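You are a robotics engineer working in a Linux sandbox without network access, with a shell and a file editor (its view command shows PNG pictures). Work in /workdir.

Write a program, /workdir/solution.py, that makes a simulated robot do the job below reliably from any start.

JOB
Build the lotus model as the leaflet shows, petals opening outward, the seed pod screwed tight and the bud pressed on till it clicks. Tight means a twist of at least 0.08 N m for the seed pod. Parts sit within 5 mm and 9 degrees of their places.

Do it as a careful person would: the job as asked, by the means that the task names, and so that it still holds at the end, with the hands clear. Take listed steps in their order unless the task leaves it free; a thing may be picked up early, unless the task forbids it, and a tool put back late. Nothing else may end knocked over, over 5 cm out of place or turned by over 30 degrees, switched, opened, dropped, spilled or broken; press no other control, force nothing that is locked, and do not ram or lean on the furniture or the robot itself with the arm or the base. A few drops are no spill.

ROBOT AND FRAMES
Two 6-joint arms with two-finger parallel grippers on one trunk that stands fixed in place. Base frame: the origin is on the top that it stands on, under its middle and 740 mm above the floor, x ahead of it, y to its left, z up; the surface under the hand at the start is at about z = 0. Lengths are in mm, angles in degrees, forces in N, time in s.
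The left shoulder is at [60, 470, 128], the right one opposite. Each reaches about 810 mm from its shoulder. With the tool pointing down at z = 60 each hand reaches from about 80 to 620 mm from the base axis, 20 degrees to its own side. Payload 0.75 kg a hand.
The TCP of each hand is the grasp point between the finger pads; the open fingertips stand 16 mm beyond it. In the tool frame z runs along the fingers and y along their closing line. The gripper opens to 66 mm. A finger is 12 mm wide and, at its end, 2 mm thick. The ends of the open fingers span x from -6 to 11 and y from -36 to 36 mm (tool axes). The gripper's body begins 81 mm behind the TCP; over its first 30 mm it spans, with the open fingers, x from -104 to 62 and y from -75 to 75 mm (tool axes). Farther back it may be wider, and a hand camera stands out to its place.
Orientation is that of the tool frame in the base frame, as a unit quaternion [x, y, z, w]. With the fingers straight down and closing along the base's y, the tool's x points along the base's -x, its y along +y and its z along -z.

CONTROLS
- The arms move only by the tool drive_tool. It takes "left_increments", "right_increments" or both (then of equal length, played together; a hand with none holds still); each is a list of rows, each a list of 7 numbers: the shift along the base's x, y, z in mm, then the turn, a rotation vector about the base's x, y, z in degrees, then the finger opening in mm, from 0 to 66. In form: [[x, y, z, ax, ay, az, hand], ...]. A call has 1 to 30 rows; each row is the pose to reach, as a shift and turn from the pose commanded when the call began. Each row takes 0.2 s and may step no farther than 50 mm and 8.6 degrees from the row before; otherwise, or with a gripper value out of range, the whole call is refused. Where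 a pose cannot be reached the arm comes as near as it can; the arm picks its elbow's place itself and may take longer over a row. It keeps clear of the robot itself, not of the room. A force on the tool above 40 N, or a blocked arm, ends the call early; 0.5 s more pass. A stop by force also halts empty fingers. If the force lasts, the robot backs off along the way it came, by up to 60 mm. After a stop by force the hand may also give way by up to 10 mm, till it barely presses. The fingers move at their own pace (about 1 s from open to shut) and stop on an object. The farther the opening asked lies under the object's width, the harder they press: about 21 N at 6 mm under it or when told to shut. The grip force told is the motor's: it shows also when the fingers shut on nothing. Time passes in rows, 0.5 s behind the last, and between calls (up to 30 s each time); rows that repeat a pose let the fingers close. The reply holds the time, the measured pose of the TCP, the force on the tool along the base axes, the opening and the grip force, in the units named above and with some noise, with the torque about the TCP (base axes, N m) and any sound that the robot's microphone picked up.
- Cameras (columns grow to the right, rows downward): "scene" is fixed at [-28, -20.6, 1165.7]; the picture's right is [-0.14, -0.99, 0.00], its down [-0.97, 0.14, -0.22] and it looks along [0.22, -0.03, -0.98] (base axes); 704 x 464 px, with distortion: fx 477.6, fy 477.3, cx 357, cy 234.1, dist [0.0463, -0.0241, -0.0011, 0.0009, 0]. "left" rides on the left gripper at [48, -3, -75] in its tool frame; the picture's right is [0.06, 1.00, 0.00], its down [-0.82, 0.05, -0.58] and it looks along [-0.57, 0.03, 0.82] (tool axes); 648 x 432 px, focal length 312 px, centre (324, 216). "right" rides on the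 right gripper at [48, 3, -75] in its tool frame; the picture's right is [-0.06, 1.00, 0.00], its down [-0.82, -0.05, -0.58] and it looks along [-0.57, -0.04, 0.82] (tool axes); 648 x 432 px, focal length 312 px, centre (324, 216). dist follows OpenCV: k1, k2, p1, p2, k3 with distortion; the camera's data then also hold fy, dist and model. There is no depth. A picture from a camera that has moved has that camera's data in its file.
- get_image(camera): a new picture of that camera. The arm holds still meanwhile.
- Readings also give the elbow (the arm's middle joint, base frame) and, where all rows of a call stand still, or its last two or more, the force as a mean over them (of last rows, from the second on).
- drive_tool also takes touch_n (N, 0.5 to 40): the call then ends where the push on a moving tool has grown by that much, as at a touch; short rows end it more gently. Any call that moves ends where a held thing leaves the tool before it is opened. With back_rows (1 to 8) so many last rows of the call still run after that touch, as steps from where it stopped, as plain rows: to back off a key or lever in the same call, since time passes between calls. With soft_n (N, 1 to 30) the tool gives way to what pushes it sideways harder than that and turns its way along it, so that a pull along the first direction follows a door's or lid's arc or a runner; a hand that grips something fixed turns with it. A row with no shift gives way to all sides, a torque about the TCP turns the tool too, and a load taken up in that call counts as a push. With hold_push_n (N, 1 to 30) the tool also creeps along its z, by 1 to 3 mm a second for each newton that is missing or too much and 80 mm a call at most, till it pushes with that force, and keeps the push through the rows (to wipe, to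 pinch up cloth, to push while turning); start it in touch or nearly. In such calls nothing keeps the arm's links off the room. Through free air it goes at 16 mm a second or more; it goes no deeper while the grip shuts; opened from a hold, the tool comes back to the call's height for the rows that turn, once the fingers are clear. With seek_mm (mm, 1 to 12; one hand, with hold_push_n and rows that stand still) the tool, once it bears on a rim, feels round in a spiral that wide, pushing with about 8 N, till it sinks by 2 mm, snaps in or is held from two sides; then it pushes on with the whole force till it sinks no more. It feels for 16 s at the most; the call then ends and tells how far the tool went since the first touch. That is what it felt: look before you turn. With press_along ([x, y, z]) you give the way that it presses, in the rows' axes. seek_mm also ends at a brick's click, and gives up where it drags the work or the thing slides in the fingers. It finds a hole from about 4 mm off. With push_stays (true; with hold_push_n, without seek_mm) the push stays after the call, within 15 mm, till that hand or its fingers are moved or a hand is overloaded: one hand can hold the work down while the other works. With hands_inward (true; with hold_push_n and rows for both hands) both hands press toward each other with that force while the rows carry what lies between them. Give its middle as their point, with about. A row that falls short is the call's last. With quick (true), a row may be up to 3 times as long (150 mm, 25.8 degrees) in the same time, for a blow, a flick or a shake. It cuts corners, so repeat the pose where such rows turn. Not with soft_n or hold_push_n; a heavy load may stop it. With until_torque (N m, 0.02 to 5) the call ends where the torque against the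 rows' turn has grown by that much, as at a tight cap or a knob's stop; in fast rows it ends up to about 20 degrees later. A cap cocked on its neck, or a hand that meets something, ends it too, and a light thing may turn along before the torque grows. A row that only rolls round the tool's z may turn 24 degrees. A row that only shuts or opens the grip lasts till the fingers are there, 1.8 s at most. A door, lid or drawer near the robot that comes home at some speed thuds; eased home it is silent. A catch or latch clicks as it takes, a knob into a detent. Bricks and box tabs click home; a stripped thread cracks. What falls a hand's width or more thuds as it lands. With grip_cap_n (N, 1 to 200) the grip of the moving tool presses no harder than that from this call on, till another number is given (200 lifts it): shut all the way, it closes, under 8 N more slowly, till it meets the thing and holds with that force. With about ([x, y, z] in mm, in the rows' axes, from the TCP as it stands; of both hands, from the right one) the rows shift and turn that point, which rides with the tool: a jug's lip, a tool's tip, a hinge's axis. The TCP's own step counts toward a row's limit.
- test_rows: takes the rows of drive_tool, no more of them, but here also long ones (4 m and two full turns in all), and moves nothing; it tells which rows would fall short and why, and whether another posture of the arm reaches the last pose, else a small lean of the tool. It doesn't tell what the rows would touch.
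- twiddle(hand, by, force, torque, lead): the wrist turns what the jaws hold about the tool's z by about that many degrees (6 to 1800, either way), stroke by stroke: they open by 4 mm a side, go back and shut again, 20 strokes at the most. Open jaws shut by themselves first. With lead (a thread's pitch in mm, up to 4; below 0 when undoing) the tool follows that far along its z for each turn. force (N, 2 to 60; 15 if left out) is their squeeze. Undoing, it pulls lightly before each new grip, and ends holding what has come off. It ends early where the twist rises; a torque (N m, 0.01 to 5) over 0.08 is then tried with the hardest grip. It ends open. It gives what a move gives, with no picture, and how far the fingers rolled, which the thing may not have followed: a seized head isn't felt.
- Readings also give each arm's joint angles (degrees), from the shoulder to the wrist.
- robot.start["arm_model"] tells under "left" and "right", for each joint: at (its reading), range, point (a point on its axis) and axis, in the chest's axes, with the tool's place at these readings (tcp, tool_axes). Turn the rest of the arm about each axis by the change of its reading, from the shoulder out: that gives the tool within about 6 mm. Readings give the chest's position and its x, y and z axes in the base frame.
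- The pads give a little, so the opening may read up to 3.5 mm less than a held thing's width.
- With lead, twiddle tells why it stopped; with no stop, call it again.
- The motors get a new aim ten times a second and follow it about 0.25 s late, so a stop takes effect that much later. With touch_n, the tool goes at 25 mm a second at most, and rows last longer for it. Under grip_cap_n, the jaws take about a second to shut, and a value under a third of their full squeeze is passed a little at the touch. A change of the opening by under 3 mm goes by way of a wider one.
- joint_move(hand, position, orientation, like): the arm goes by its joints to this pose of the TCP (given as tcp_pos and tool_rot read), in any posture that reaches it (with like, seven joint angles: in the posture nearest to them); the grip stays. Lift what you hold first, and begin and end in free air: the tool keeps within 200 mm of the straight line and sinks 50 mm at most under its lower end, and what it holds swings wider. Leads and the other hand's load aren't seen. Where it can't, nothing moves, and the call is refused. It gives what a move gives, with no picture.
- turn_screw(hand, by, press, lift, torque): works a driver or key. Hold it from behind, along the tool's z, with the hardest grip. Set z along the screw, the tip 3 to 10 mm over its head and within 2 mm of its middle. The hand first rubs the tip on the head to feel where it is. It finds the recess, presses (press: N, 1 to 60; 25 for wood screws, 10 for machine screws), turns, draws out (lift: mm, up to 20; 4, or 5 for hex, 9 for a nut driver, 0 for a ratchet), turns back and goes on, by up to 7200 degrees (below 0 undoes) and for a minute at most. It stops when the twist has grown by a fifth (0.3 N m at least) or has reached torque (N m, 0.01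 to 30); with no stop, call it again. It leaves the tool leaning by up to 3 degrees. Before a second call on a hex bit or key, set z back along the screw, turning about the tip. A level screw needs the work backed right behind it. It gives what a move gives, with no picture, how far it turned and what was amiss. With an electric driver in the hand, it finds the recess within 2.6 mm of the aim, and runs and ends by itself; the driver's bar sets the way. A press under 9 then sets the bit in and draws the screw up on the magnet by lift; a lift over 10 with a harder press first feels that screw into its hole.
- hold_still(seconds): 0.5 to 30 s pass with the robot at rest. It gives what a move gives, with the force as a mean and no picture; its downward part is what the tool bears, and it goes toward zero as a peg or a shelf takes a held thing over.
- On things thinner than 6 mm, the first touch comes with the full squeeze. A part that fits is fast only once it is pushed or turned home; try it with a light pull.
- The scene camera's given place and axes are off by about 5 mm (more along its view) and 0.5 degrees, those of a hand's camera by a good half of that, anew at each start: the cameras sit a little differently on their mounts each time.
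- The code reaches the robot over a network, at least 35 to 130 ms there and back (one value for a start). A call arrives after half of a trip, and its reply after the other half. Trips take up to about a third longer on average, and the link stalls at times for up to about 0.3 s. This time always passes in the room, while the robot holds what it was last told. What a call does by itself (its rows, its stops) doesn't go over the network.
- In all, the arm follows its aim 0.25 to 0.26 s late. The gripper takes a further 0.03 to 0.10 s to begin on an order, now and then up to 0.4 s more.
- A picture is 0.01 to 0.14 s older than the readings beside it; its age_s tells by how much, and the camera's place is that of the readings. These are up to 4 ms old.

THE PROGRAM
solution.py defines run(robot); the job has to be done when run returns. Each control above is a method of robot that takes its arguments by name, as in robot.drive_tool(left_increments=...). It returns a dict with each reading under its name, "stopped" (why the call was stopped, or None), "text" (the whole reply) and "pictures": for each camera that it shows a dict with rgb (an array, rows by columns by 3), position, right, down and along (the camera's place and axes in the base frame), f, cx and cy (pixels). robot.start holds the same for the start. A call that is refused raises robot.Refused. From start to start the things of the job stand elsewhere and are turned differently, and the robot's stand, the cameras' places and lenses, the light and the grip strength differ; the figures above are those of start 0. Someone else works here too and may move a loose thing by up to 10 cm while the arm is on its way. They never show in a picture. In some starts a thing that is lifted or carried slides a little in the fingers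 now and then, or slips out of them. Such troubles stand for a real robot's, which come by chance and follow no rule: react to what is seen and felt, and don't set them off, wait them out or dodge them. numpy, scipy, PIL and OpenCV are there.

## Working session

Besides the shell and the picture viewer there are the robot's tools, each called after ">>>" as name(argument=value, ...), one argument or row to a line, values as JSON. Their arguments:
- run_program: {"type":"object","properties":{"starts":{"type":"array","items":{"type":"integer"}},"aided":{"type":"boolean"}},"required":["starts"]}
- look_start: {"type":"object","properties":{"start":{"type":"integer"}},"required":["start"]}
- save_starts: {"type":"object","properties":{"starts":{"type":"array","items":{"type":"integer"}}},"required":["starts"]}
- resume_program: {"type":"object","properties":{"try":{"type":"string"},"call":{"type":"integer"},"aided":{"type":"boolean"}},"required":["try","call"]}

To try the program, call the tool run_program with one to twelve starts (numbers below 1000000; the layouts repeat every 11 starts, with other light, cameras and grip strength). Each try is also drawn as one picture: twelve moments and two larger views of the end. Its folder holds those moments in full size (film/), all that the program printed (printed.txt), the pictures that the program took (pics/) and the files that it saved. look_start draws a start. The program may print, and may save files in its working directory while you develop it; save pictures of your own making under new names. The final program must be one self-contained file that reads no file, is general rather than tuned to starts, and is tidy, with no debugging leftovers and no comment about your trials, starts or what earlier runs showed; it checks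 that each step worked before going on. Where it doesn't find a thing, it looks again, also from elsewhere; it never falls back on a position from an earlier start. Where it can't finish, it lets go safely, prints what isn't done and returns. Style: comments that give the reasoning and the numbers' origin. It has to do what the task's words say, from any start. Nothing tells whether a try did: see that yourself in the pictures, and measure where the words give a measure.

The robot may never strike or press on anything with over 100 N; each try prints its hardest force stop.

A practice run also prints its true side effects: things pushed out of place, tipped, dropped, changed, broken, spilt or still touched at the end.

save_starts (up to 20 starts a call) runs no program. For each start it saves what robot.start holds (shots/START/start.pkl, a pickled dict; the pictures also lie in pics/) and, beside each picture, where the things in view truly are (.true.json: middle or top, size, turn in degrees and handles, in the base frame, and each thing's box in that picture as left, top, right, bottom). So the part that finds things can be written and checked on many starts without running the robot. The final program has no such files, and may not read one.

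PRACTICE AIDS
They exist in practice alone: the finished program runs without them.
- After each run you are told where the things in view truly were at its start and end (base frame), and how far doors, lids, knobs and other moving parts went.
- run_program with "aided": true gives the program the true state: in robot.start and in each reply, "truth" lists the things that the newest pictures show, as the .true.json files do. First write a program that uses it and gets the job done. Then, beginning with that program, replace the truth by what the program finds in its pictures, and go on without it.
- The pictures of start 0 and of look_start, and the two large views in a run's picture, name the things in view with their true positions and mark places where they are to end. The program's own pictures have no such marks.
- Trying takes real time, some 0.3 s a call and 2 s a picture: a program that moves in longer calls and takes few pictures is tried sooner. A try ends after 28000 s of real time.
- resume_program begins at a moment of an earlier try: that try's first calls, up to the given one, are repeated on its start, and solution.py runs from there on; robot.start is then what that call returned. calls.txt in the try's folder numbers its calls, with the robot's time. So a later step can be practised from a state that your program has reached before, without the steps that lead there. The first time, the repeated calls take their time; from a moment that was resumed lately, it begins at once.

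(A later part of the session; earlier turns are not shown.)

View /workdir/v/m0.png

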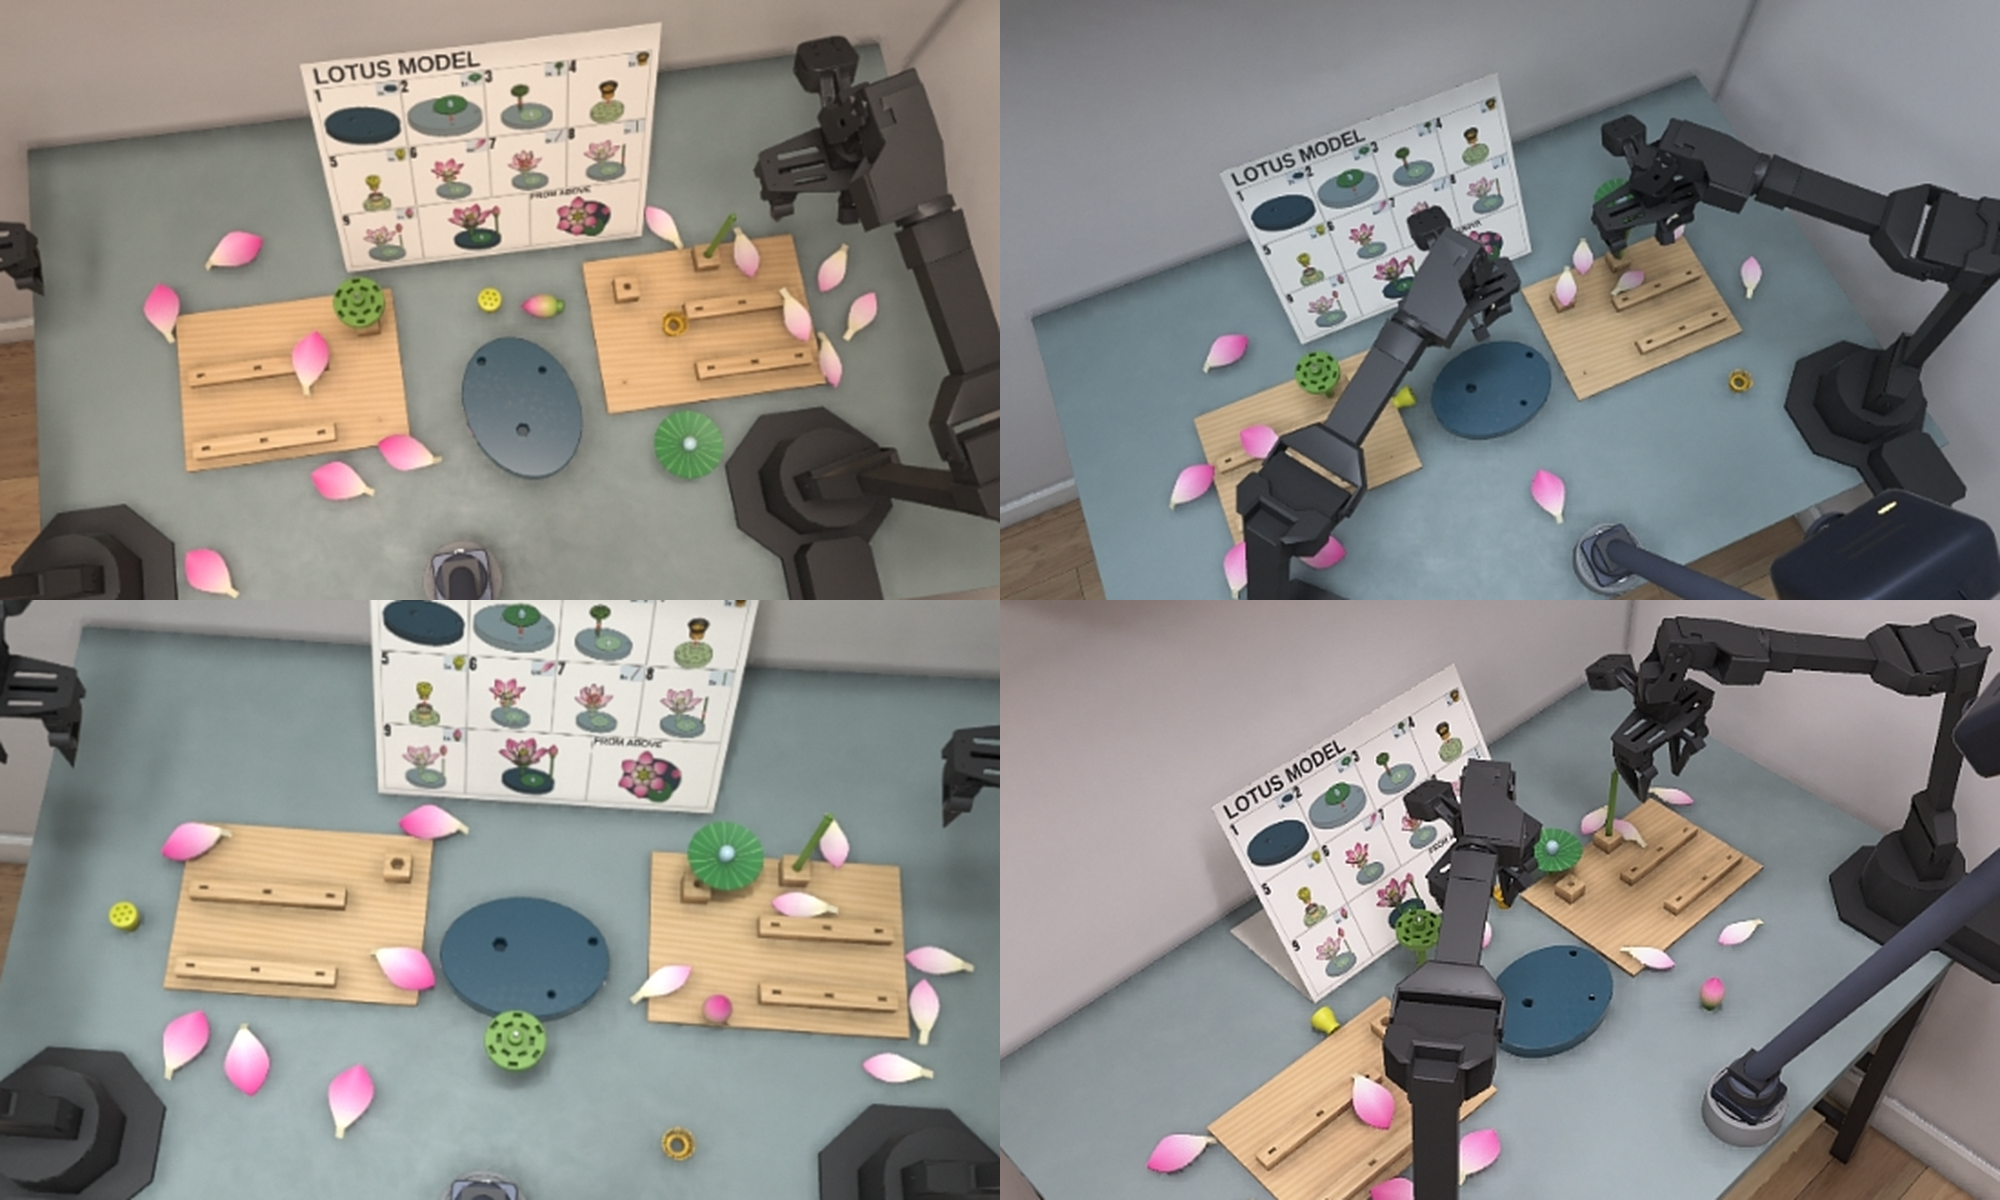

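View /workdir/v/m1.png

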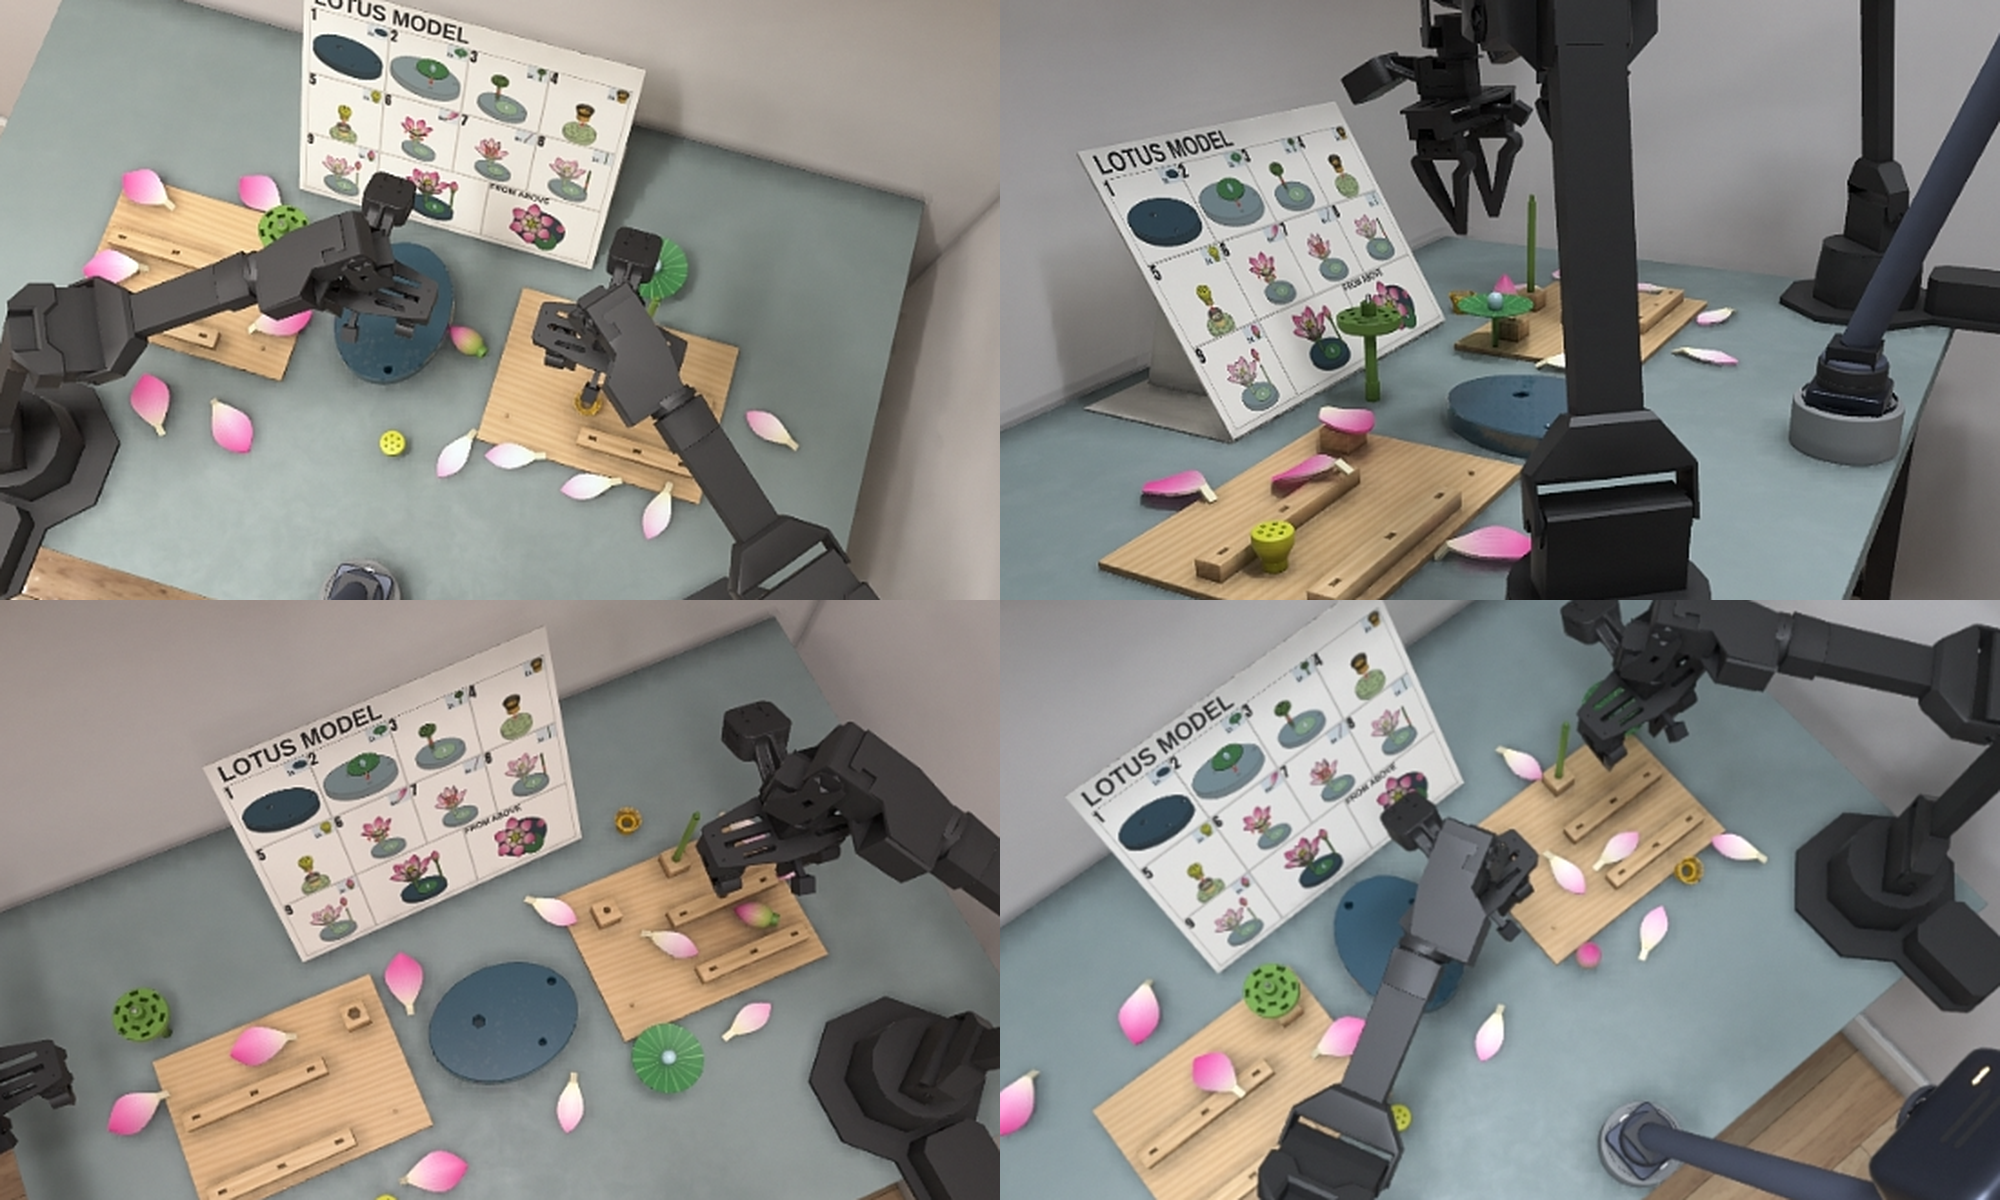

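View /workdir/v/m2.png

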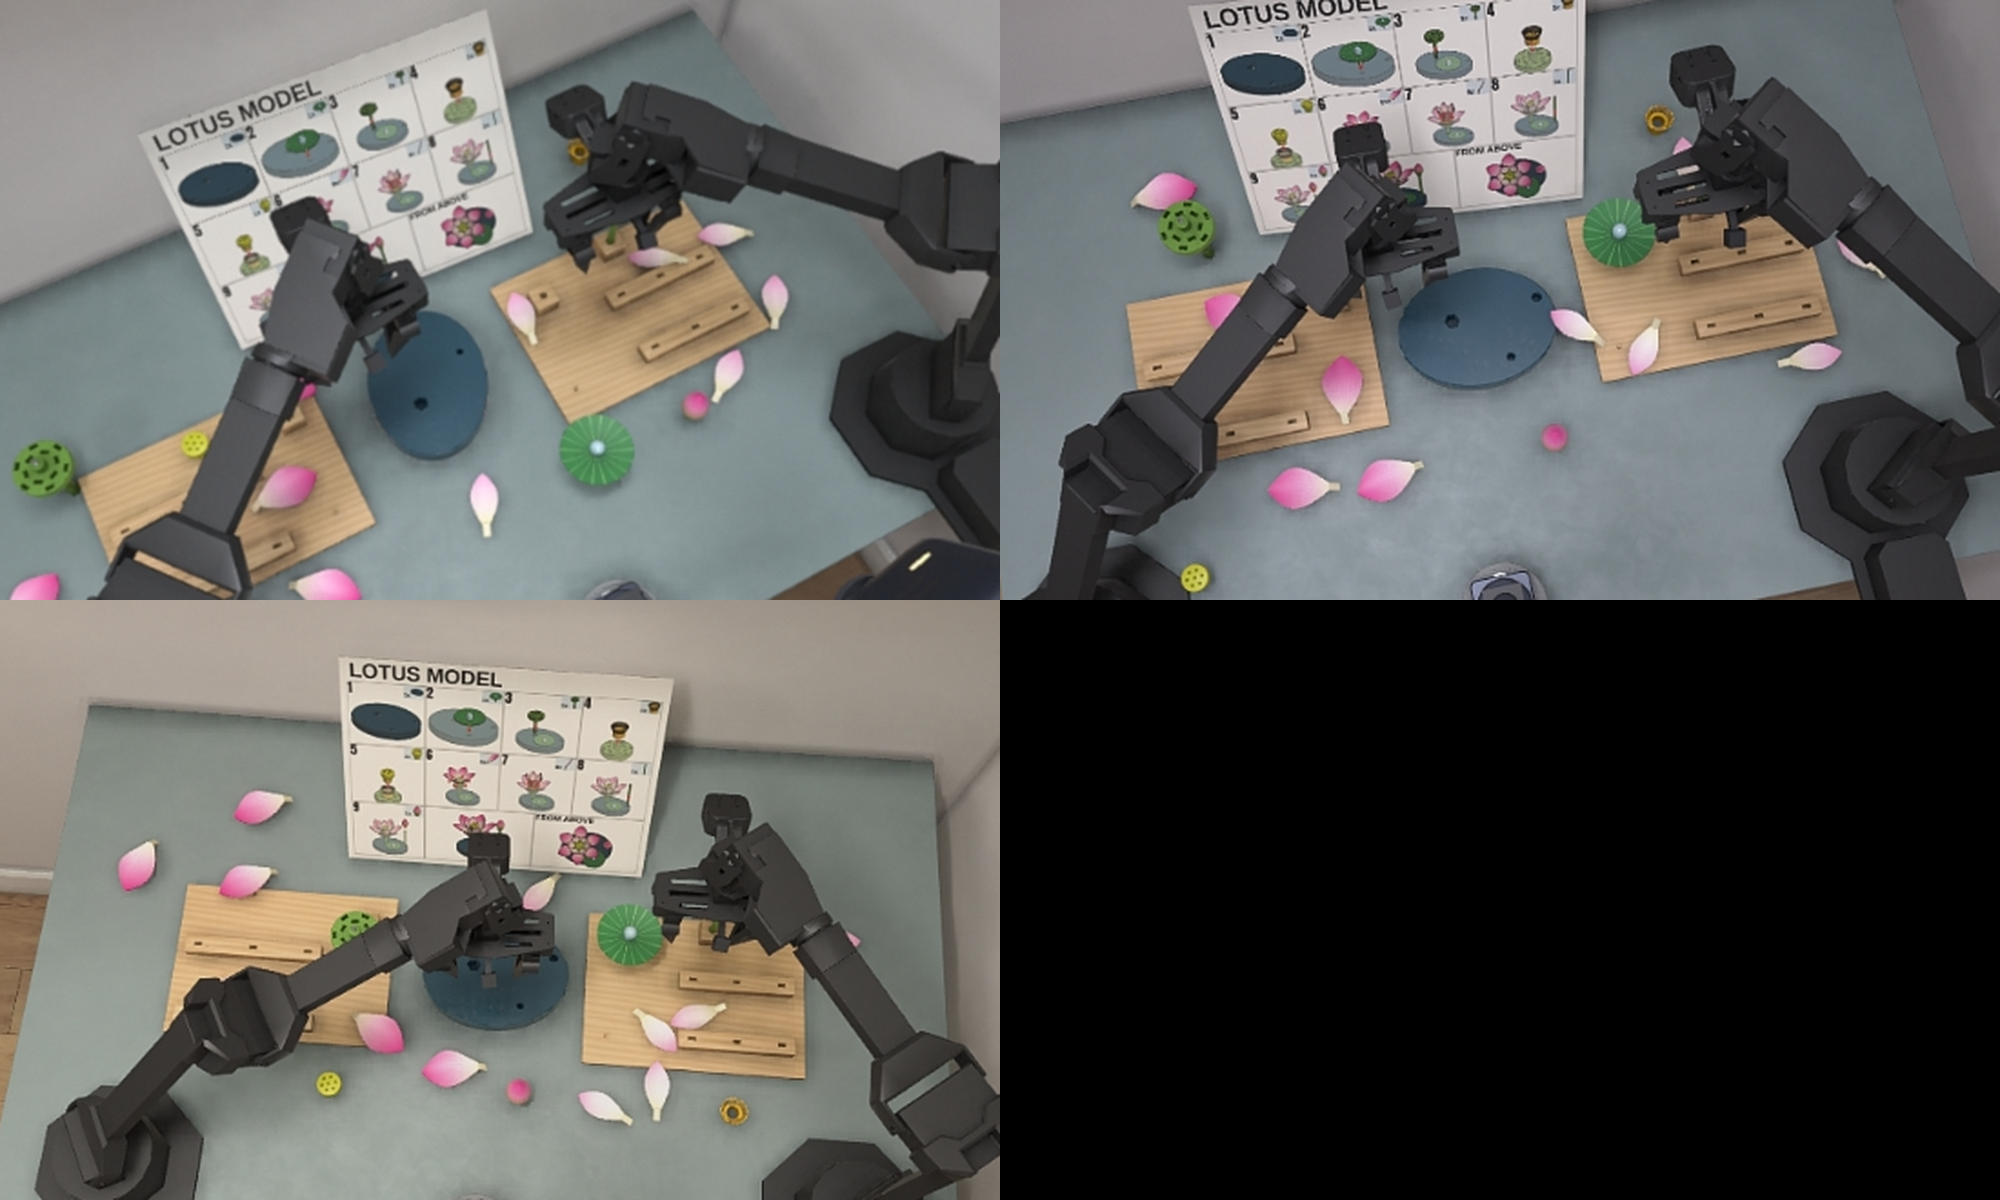

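View /workdir/v/leaf0.png

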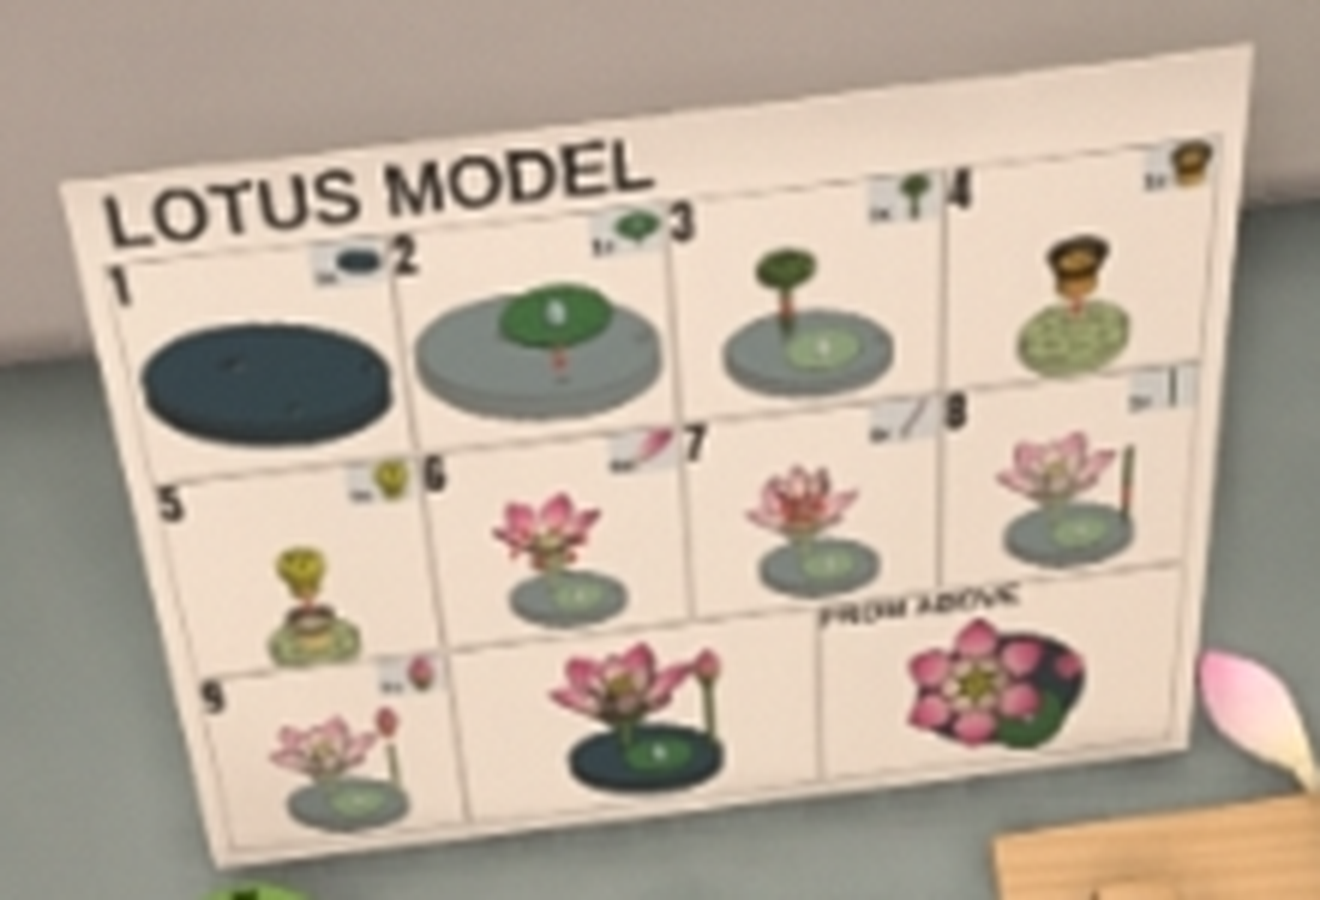

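```bash
cd /workdir; python3 -c "
import json,pickle
for i in range(11):
    seen={}
    for c in ['scene','left','right']:
        d=json.load(open(f'shots/{i}/pics/000_{c}.true.json'))
        for t in d['things']:
            seen[(t['name'],tuple(t['centre']))]=t
    s=pickle.load(open(f'shots/{i}/start.pkl','rb'))
    p=s['pictures']['scene']
    print('== start',i,'cam',p['position'],p['along'],p['f'],p['rgb'].shape,'L',s['left_tcp_pos'],'R',s['right_tcp_pos'], s['chest position'])
    print('   handcam',s['pictures']['left']['f'],s['pictures']['left']['rgb'].shape,s['pictures']['right']['f'], s['pictures']['left'].get('dist'))
    for k,t in sorted(seen.items()):
        print('  ',t['name'],[int(a) for a in t['centre']],'yaw',t['yaw'],'tilt',t['tilt'],t['foot_top_z'] if 'petal' not in t['name'] else '', t['size'] if 'petal' not in t['name'] else '', {a:b for a,b in t.items() if a not in ('name','centre','yaw','tilt','foot_top_z','size','box')} or '')
"
```

```text
== start 0 cam [ -28.   -20.6 1165.7] [ 0.2186 -0.0306 -0.9753] 477.6 (464, 704, 3) L [395.7, 471.0, 204.5] R [328.9, -419.9, 303.9] [0.1, 0.1, 127.9]
   handcam 312.3 (432, 648, 3) 312.3 None
   blue pond base [216, -109, 13] yaw 16.0 tilt 0 [0.0, 26.0] [200.0, 152.0, 26.0] 
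   bud stalk [391, -395, 84] yaw -90.0 tilt 0 [12.0, 155.0] [10.0, 10.0, 143.0] 
   flower stem [363, 83, 70] yaw -90.0 tilt 0 [12.0, 128.0] [65.0, 65.0, 116.0] 
   large petal [55, 322, 3] yaw 43.0 tilt 42   
   large petal [149, 143, 3] yaw 65.0 tilt 42   
   large petal [179, 48, 7] yaw 43.0 tilt 48   
   large petal [315, 163, 25] yaw -19.0 tilt 35   
   large petal [420, 359, 3] yaw 1.0 tilt 43   
   large petal [496, 258, 3] yaw -68.0 tilt 42   
   small petal [226, -535, 5] yaw 142.0 tilt 68   
   small petal [282, -593, 3] yaw -42.0 tilt 67   
   small petal [292, -498, 19] yaw -112.0 tilt 84   
   small petal [356, -573, 3] yaw 142.0 tilt 67   
   small petal [394, -452, 10] yaw -171.0 tilt 61   
   small petal [450, -350, 3] yaw 29.0 tilt 67   
   yellow stamen ring [300, -332, 20] yaw 25.0 tilt 0 [8.0, 32.0] [36.0, 36.0, 24.0] 
== start 1 cam [ -71.6  225.6 1116.6] [ 0.3082 -0.1391 -0.9411] 405.3 (464, 704, 3) L [344.0, 87.0, 217.5] R [366.1, -202.8, 219.0] [0.0, -0.1, 127.9]
   handcam 312.3 (432, 648, 3) 312.3 None
   blue pond base [315, 46, 13] yaw -89.0 tilt 0 [0.0, 26.0] [200.0, 152.0, 26.0] 
   bud stalk [441, -245, 84] yaw -90.0 tilt 0 [12.0, 155.0] [10.0, 10.0, 143.0] 
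   flower stem [415, 285, 66] yaw -96.0 tilt 0 [8.0, 124.0] [65.0, 65.0, 116.0] 
   large petal [123, 34, 3] yaw -4.0 tilt 42   
   large petal [188, 388, 3] yaw -119.0 tilt 42   
   large petal [209, 495, 6] yaw -29.0 tilt 39   
   large petal [357, 527, 7] yaw -68.0 tilt 37   
   large petal [369, 402, 25] yaw 37.0 tilt 35   
   large petal [552, 415, 3] yaw -69.0 tilt 42   
   small petal [326, -440, 3] yaw -34.0 tilt 67   
   small petal [395, -241, 18] yaw -102.0 tilt 81   
   small petal [425, -138, 32] yaw 157.0 tilt 61   
   small petal [464, -369, 10] yaw 138.0 tilt 61   
   small petal [477, -198, 9] yaw 154.0 tilt 59   
   small petal [482, -40, 3] yaw -34.0 tilt 67   
   yellow stamen ring [165, -320, 12] yaw 25.0 tilt 0 [0.0, 24.0] [36.0, 36.0, 24.0] 
== start 2 cam [-126.8  -11.  1126.3] [ 0.3158  0.0216 -0.9486] 558.2 (464, 704, 3) L [396.0, 470.2, 260.5] R [385.6, -454.6, 265.7] [-0.1, -0.0, 128.0]
   handcam 312.3 (432, 648, 3) 312.3 None
   blue pond base [307, -27, 13] yaw -90.0 tilt 0 [0.0, 26.0] [200.0, 152.0, 26.0] 
   bud stalk [441, -345, 84] yaw -90.0 tilt 0 [12.0, 155.0] [10.0, 10.0, 143.0] 
   flower stem [183, -22, 58] yaw -92.0 tilt 0 [0.0, 116.0] [65.0, 65.0, 116.0] 
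   large petal [124, 161, 3] yaw -10.0 tilt 42   
   large petal [164, 284, 3] yaw -166.0 tilt 42   
   large petal [177, 359, 3] yaw -17.0 tilt 42   
   large petal [287, 116, 11] yaw -115.0 tilt 42   
   large petal [432, 385, 11] yaw 118.0 tilt 44   
   large petal [480, 97, 3] yaw 93.0 tilt 43   
   small petal [206, -460, 3] yaw 85.0 tilt 67   
   small petal [278, -494, 3] yaw -4.0 tilt 67   
   small petal [288, -189, 11] yaw -81.0 tilt 60   
   small petal [341, -516, 3] yaw 82.0 tilt 67   
   small petal [399, -358, 11] yaw 86.0 tilt 67   
   small petal [492, -396, 7] yaw -176.0 tilt 61   
   yellow stamen ring [98, -210, 12] yaw -4.0 tilt 0 [0.0, 24.0] [36.0, 36.0, 24.0] 
== start 3 cam [-322.9  773.9 1212.6] [ 0.4385 -0.4339 -0.7871] 615.7 (464, 704, 3) L [324.4, 143.1, 243.7] R [313.2, -165.6, 262.1] [0.1, -0.2, 127.8]
   handcam 312.3 (432, 648, 3) 312.3 None
   blue pond base [293, 44, 13] yaw -87.0 tilt 0 [0.0, 26.0] [200.0, 152.0, 26.0] 
   bud stalk [441, -245, 84] yaw -90.0 tilt 0 [12.0, 155.0] [10.0, 10.0, 143.0] 
   flower stem [461, 124, 58] yaw -115.0 tilt 0 [0.0, 116.0] [65.0, 65.0, 116.0] 
   large petal [193, 282, 3] yaw -74.0 tilt 42   
   large petal [209, 390, 7] yaw 26.0 tilt 38   
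   large petal [325, 556, 3] yaw 107.0 tilt 42   
   large petal [340, 327, 18] yaw 166.0 tilt 55   
   large petal [365, 216, 11] yaw -33.0 tilt 43   
   large petal [456, 538, 3] yaw 70.0 tilt 42   
   small petal [189, -247, 3] yaw 78.0 tilt 67   
   small petal [249, -111, 11] yaw -158.0 tilt 68   
   small petal [435, -283, 11] yaw -4.0 tilt 67   
   small petal [446, -401, 3] yaw -158.0 tilt 67   
   small petal [461, 12, 3] yaw 143.0 tilt 67   
   small petal [493, -278, 3] yaw 100.0 tilt 67   
   yellow stamen ring [472, -52, 12] yaw -151.0 tilt 0 [0.0, 24.0] [36.0, 36.0, 24.0] 
== start 4 cam [ -73.8 -177.  1444.8] [ 0.2463  0.0754 -0.9663] 615.7 (464, 704, 3) L [285.1, 57.2, 267.9] R [288.5, -204.6, 284.4] [0.1, 0.1, 128.0]
   handcam 312.3 (432, 648, 3) 312.3 None
   blue pond base [375, 80, 13] yaw 176.0 tilt 0 [0.0, 26.0] [200.0, 152.0, 26.0] 
   bud stalk [441, -245, 84] yaw -90.0 tilt 0 [12.0, 155.0] [10.0, 10.0, 143.0] 
   flower stem [413, 233, 70] yaw -90.0 tilt 0 [12.0, 128.0] [65.0, 65.0, 116.0] 
   large petal [165, 346, 3] yaw 36.0 tilt 42   
   large petal [166, 239, 3] yaw -129.0 tilt 42   
   large petal [320, 222, 11] yaw -56.0 tilt 42   
   large petal [324, 460, 11] yaw 109.0 tilt 42   
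   large petal [445, 459, 11] yaw 73.0 tilt 42   
   large petal [486, 308, 3] yaw 65.0 tilt 42   
   small petal [217, -57, 3] yaw 159.0 tilt 67   
   small petal [220, -328, 6] yaw 174.0 tilt 75   
   small petal [226, -236, 6] yaw 106.0 tilt 75   
   small petal [236, -131, 7] yaw 58.0 tilt 76   
   small petal [367, -442, 3] yaw 70.0 tilt 67   
   small petal [435, -202, 11] yaw -38.0 tilt 67   
   yellow stamen ring [326, -201, 20] yaw -126.0 tilt 0 [8.0, 32.0] [36.0, 36.0, 24.0] 
== start 5 cam [-135.4 1017.8  433.7] [ 0.4205 -0.8243 -0.3791] 615.7 (464, 704, 3) L [331.0, 126.7, 219.5] R [368.1, -200.0, 220.5] [0.2, 0.1, 128.0]
   handcam 312.3 (432, 648, 3) 312.3 None
   blue pond base [274, 93, 13] yaw 175.0 tilt 0 [0.0, 26.0] [200.0, 152.0, 26.0] 
   bud stalk [441, -245, 84] yaw -90.0 tilt 0 [12.0, 155.0] [10.0, 10.0, 143.0] 
   flower stem [463, 104, 58] yaw 78.0 tilt 0 [0.0, 116.0] [65.0, 65.0, 116.0] 
   large petal [200, 556, 3] yaw 62.0 tilt 42   
   large petal [204, 341, 3] yaw -145.0 tilt 42   
   large petal [323, 590, 3] yaw 33.0 tilt 42   
   large petal [388, 321, 21] yaw 0.0 tilt 60   
   large petal [412, 233, 31] yaw 151.0 tilt 34   
   large petal [489, 373, 6] yaw -8.0 tilt 49   
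   round lotus leaf [413, -86, 41] yaw -86.0 tilt 0 [8.0, 74.0] [89.0, 89.0, 66.0] 
   small petal [187, -174, 3] yaw 175.0 tilt 67   
   small petal [217, -327, 3] yaw 71.0 tilt 67   
   small petal [312, -72, 10] yaw -133.0 tilt 59   
   small petal [338, -406, 3] yaw -5.0 tilt 67   
   small petal [488, -325, 6] yaw -25.0 tilt 75   
   yellow stamen ring [523, -211, 12] yaw 122.0 tilt 0 [0.0, 24.0] [36.0, 36.0, 24.0] 
== start 6 cam [  63.2  102.3 1133.1] [ 0.2515 -0.1079 -0.9618] 488.1 (464, 704, 3) L [395.7, 470.9, 204.9] R [300.0, -292.2, 319.3] [0.1, -0.1, 127.8]
   handcam 312.3 (432, 648, 3) 312.3 None
   blue pond base [328, -40, 13] yaw -90.0 tilt 0 [0.0, 26.0] [200.0, 152.0, 26.0] 
   bud stalk [441, -345, 84] yaw -90.0 tilt 0 [12.0, 155.0] [10.0, 10.0, 143.0] 
   flower stem [495, 368, 58] yaw -153.0 tilt 0 [0.0, 116.0] [65.0, 65.0, 116.0] 
   large petal [126, 299, 3] yaw -23.0 tilt 42   
   large petal [187, 118, 3] yaw -100.0 tilt 42   
   large petal [237, 455, 3] yaw 179.0 tilt 42   
   large petal [409, 431, 6] yaw 98.0 tilt 49   
   large petal [425, 257, 11] yaw 83.0 tilt 42   
   large petal [433, 56, 3] yaw -13.0 tilt 42   
   small petal [199, -77, 3] yaw 148.0 tilt 67   
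   small petal [204, -334, 3] yaw -77.0 tilt 67   
   small petal [341, -289, 11] yaw -136.0 tilt 67   
   small petal [380, -500, 7] yaw 109.0 tilt 61   
   small petal [448, -164, 9] yaw -128.0 tilt 60   
   small petal [449, -457, 10] yaw -163.0 tilt 61   
   yellow stamen ring [522, -313, 12] yaw -90.0 tilt 0 [0.0, 24.0] [36.0, 36.0, 24.0] 
== start 7 cam [-5.0000e-01  2.4120e+02  1.1868e+03] [ 0.2108 -0.1749 -0.9618] 522.4 (464, 704, 3) L [289.5, 23.1, 217.9] R [341.2, -243.1, 251.1] [0.0, -0.1, 128.1]
   handcam 312.3 (432, 648, 3) 312.3 None
   blue pond base [393, 67, 13] yaw -3.0 tilt 0 [0.0, 26.0] [200.0, 152.0, 26.0] 
   bud stalk [441, -245, 84] yaw -90.0 tilt 0 [12.0, 155.0] [10.0, 10.0, 143.0] 
   flower stem [413, 233, 70] yaw -90.0 tilt 0 [12.0, 128.0] [65.0, 65.0, 116.0] 
   large petal [199, 380, 3] yaw -120.0 tilt 42   
   large petal [333, 601, 3] yaw 75.0 tilt 42   
   large petal [337, 201, 10] yaw -101.0 tilt 43   
   large petal [396, 349, 18] yaw 19.0 tilt 55   
   large petal [530, 561, 3] yaw 119.0 tilt 42   
   large petal [531, 377, 3] yaw 134.0 tilt 42   
   small petal [198, -201, 3] yaw -61.0 tilt 67   
   small petal [212, -369, 6] yaw 29.0 tilt 62   
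   small petal [226, 48, 3] yaw 122.0 tilt 67   
   small petal [313, -239, 11] yaw -88.0 tilt 67   
   small petal [333, -165, 11] yaw -179.0 tilt 67   
   small petal [498, -225, 6] yaw -169.0 tilt 63   
   yellow stamen ring [232, -290, 16] yaw 21.0 tilt 24 [-4.0, 36.0] [36.0, 36.0, 24.0] 
== start 8 cam [ -81.1  213.4 1129.5] [ 0.3269 -0.1692 -0.9298] 522.8 (464, 704, 3) L [325.3, 140.0, 269.9] R [323.4, -144.5, 267.9] [0.1, 0.0, 127.8]
   handcam 312.3 (432, 648, 3) 312.3 None
   blue pond base [375, 59, 13] yaw -19.0 tilt 0 [0.0, 26.0] [200.0, 152.0, 26.0] 
   bud stalk [441, -245, 84] yaw -90.0 tilt 0 [12.0, 155.0] [10.0, 10.0, 143.0] 
   flower stem [454, 504, 58] yaw -89.0 tilt 0 [0.0, 116.0] [65.0, 65.0, 116.0] 
   large petal [197, 283, 3] yaw -127.0 tilt 42   
   large petal [202, 376, 3] yaw -154.0 tilt 42   
   large petal [300, 386, 41] yaw 0.0 tilt 3   
   large petal [330, 277, 11] yaw -85.0 tilt 42   
   large petal [341, 593, 3] yaw -58.0 tilt 42   
   large petal [459, 222, 9] yaw -135.0 tilt 35   
   small petal [203, 68, 3] yaw -23.0 tilt 67   
   small petal [211, -286, 3] yaw -55.0 tilt 67   
   small petal [272, -400, 3] yaw -34.0 tilt 67   
   small petal [387, -396, 8] yaw 72.0 tilt 60   
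   small petal [393, -291, 19] yaw 105.0 tilt 82   
   small petal [402, -94, 12] yaw -26.0 tilt 68   
   yellow stamen ring [593, -286, 12] yaw -87.0 tilt 0 [0.0, 24.0] [36.0, 36.0, 24.0] 
== start 9 cam [  16.5    6.4 1152.5] [ 0.1913 -0.0382 -0.9808] 521.6 (464, 704, 3) L [351.2, 48.3, 217.6] R [326.4, -261.8, 287.8] [-0.1, 0.1, 127.9]
   handcam 312.3 (432, 648, 3) 312.3 None
   blue pond base [340, -36, 13] yaw -91.0 tilt 0 [0.0, 26.0] [200.0, 152.0, 26.0] 
   bud stalk [441, -345, 84] yaw -90.0 tilt 0 [12.0, 155.0] [10.0, 10.0, 143.0] 
   flower stem [512, 284, 58] yaw -164.0 tilt 0 [0.0, 116.0] [65.0, 65.0, 116.0] 
   large petal [177, 107, 3] yaw 103.0 tilt 42   
   large petal [187, 214, 3] yaw 82.0 tilt 42   
   large petal [298, 143, 11] yaw -7.0 tilt 42   
   large petal [418, 263, 11] yaw 50.0 tilt 42   
   large petal [601, 328, 3] yaw -84.0 tilt 42   
   round lotus leaf [411, -227, 45] yaw -90.0 tilt 0 [12.0, 78.0] [89.0, 89.0, 66.0] 
   small petal [222, -434, 3] yaw -90.0 tilt 67   
   small petal [276, -237, 11] yaw 144.0 tilt 67   
   small petal [314, -157, 21] yaw 65.0 tilt 53   
   small petal [339, -532, 3] yaw 33.0 tilt 67   
   small petal [425, -444, 11] yaw -92.0 tilt 67   
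   small petal [503, -346, 3] yaw -5.0 tilt 67   
   yellow stamen ring [567, -321, 12] yaw 157.0 tilt 0 [0.0, 24.0] [36.0, 36.0, 24.0] 
== start 10 cam [-168.2  -17.  1473.7] [ 0.3141  0.0211 -0.9491] 615.7 (464, 704, 3) L [290.5, 3.2, 216.8] R [341.9, -241.8, 257.6] [-0.0, -0.1, 128.1]
   handcam 312.3 (432, 648, 3) 312.3 None
   blue pond base [355, 0, 13] yaw -87.0 tilt 0 [0.0, 26.0] [200.0, 152.0, 26.0] 
   bud stalk [441, -295, 84] yaw -90.0 tilt 0 [12.0, 155.0] [10.0, 10.0, 143.0] 
   flower stem [368, 186, 66] yaw -172.0 tilt 0 [8.0, 124.0] [65.0, 65.0, 116.0] 
   large petal [221, 47, 3] yaw 99.0 tilt 42   
   large petal [263, 154, 11] yaw -122.0 tilt 43   
   large petal [471, 360, 9] yaw 125.0 tilt 35   
   large petal [487, 518, 3] yaw 159.0 tilt 42   
   large petal [592, 357, 3] yaw 114.0 tilt 42   
   round lotus leaf [411, -177, 45] yaw -90.0 tilt 0 [12.0, 78.0] [89.0, 89.0, 66.0] 
   small petal [183, -159, 3] yaw 66.0 tilt 67   
   small petal [212, -227, 7] yaw 2.0 tilt 62   
   small petal [295, -222, 11] yaw -134.0 tilt 67   
   small petal [321, -280, 13] yaw 112.0 tilt 116   
   small petal [446, -465, 3] yaw -85.0 tilt 67   
   small petal [490, -56, 3] yaw 143.0 tilt 67   
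   yellow stamen ring [188, -327, 12] yaw -77.0 tilt 0 [0.0, 24.0] [36.0, 36.0, 24.0] 
```

>>> look_start(
  start=5,
)

```text
time: 0.0
left_tcp_pos: [331.0, 126.7, 219.5]
left_tool_rot: [0.0, 1.0, 0.004, -0.004]
left_contact_force: [-1.4, 0.0, 0.0]
left_wrist_torque: [0.02, 0.02, 0.02]
left_opening: 65.8
left_gripper_force: 0.0
left_joint angles: [51.7, 16.2, 0.0, 70.1, 0.0, 94.5, 51.6]
left_elbow: [148.5, 359.4, 398.8]
right_tcp_pos: [368.1, -200.0, 220.5]
right_tool_rot: [-0.001, 1.0, -0.004, -0.003]
right_contact_force: [0.0, 0.2, 0.1]
right_wrist_torque: [0.0, 0.0, -0.03]
right_opening: 66.3
right_gripper_force: 0.1
right_joint angles: [41.3, 10.2, 0.0, 78.4, -0.1, 92.0, 41.1]
right_elbow: [143.4, -398.3, 411.7]
chest position: [0.2, 0.1, 128.0]
chest axes: [[1.0, 0.0004, 0.0], [-0.0004, 1.0, 0.0], [0.0, 0.0, 1.0]]
pictures: runs/002_start5/pics/000_scene.png, runs/002_start5/pics/000_right.png, runs/002_start5/pics/000_left.png
```

View /workdir/runs/002_start5/pics/000_scene.png

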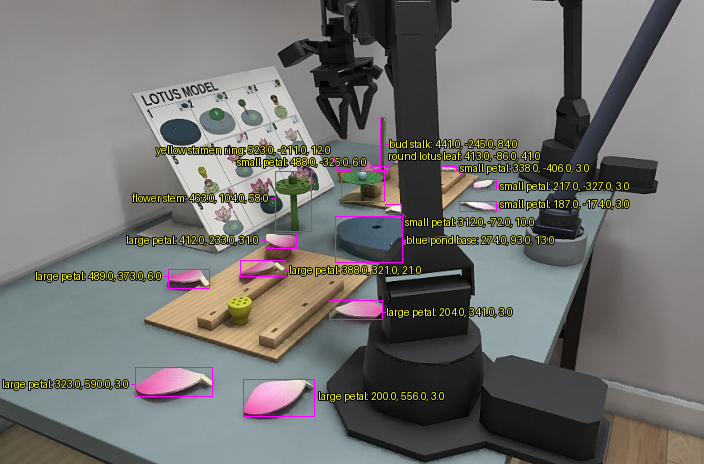

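```bash
cd /workdir; python3 -c "
from PIL import Image
M=Image.new('RGB',(648*3,432*4))
k=0
for i in [1,2,3,4,5,7]:
    for c in ['left','right']:
        M.paste(Image.open(f'shots/{i}/pics/000_{c}.png'),((k%3)*648,(k//3)*432)); k+=1
M.save('v/h.png')
"; ls runs runs/*
```

```text
runs:
002_start5

runs/002_start5:
pics
```

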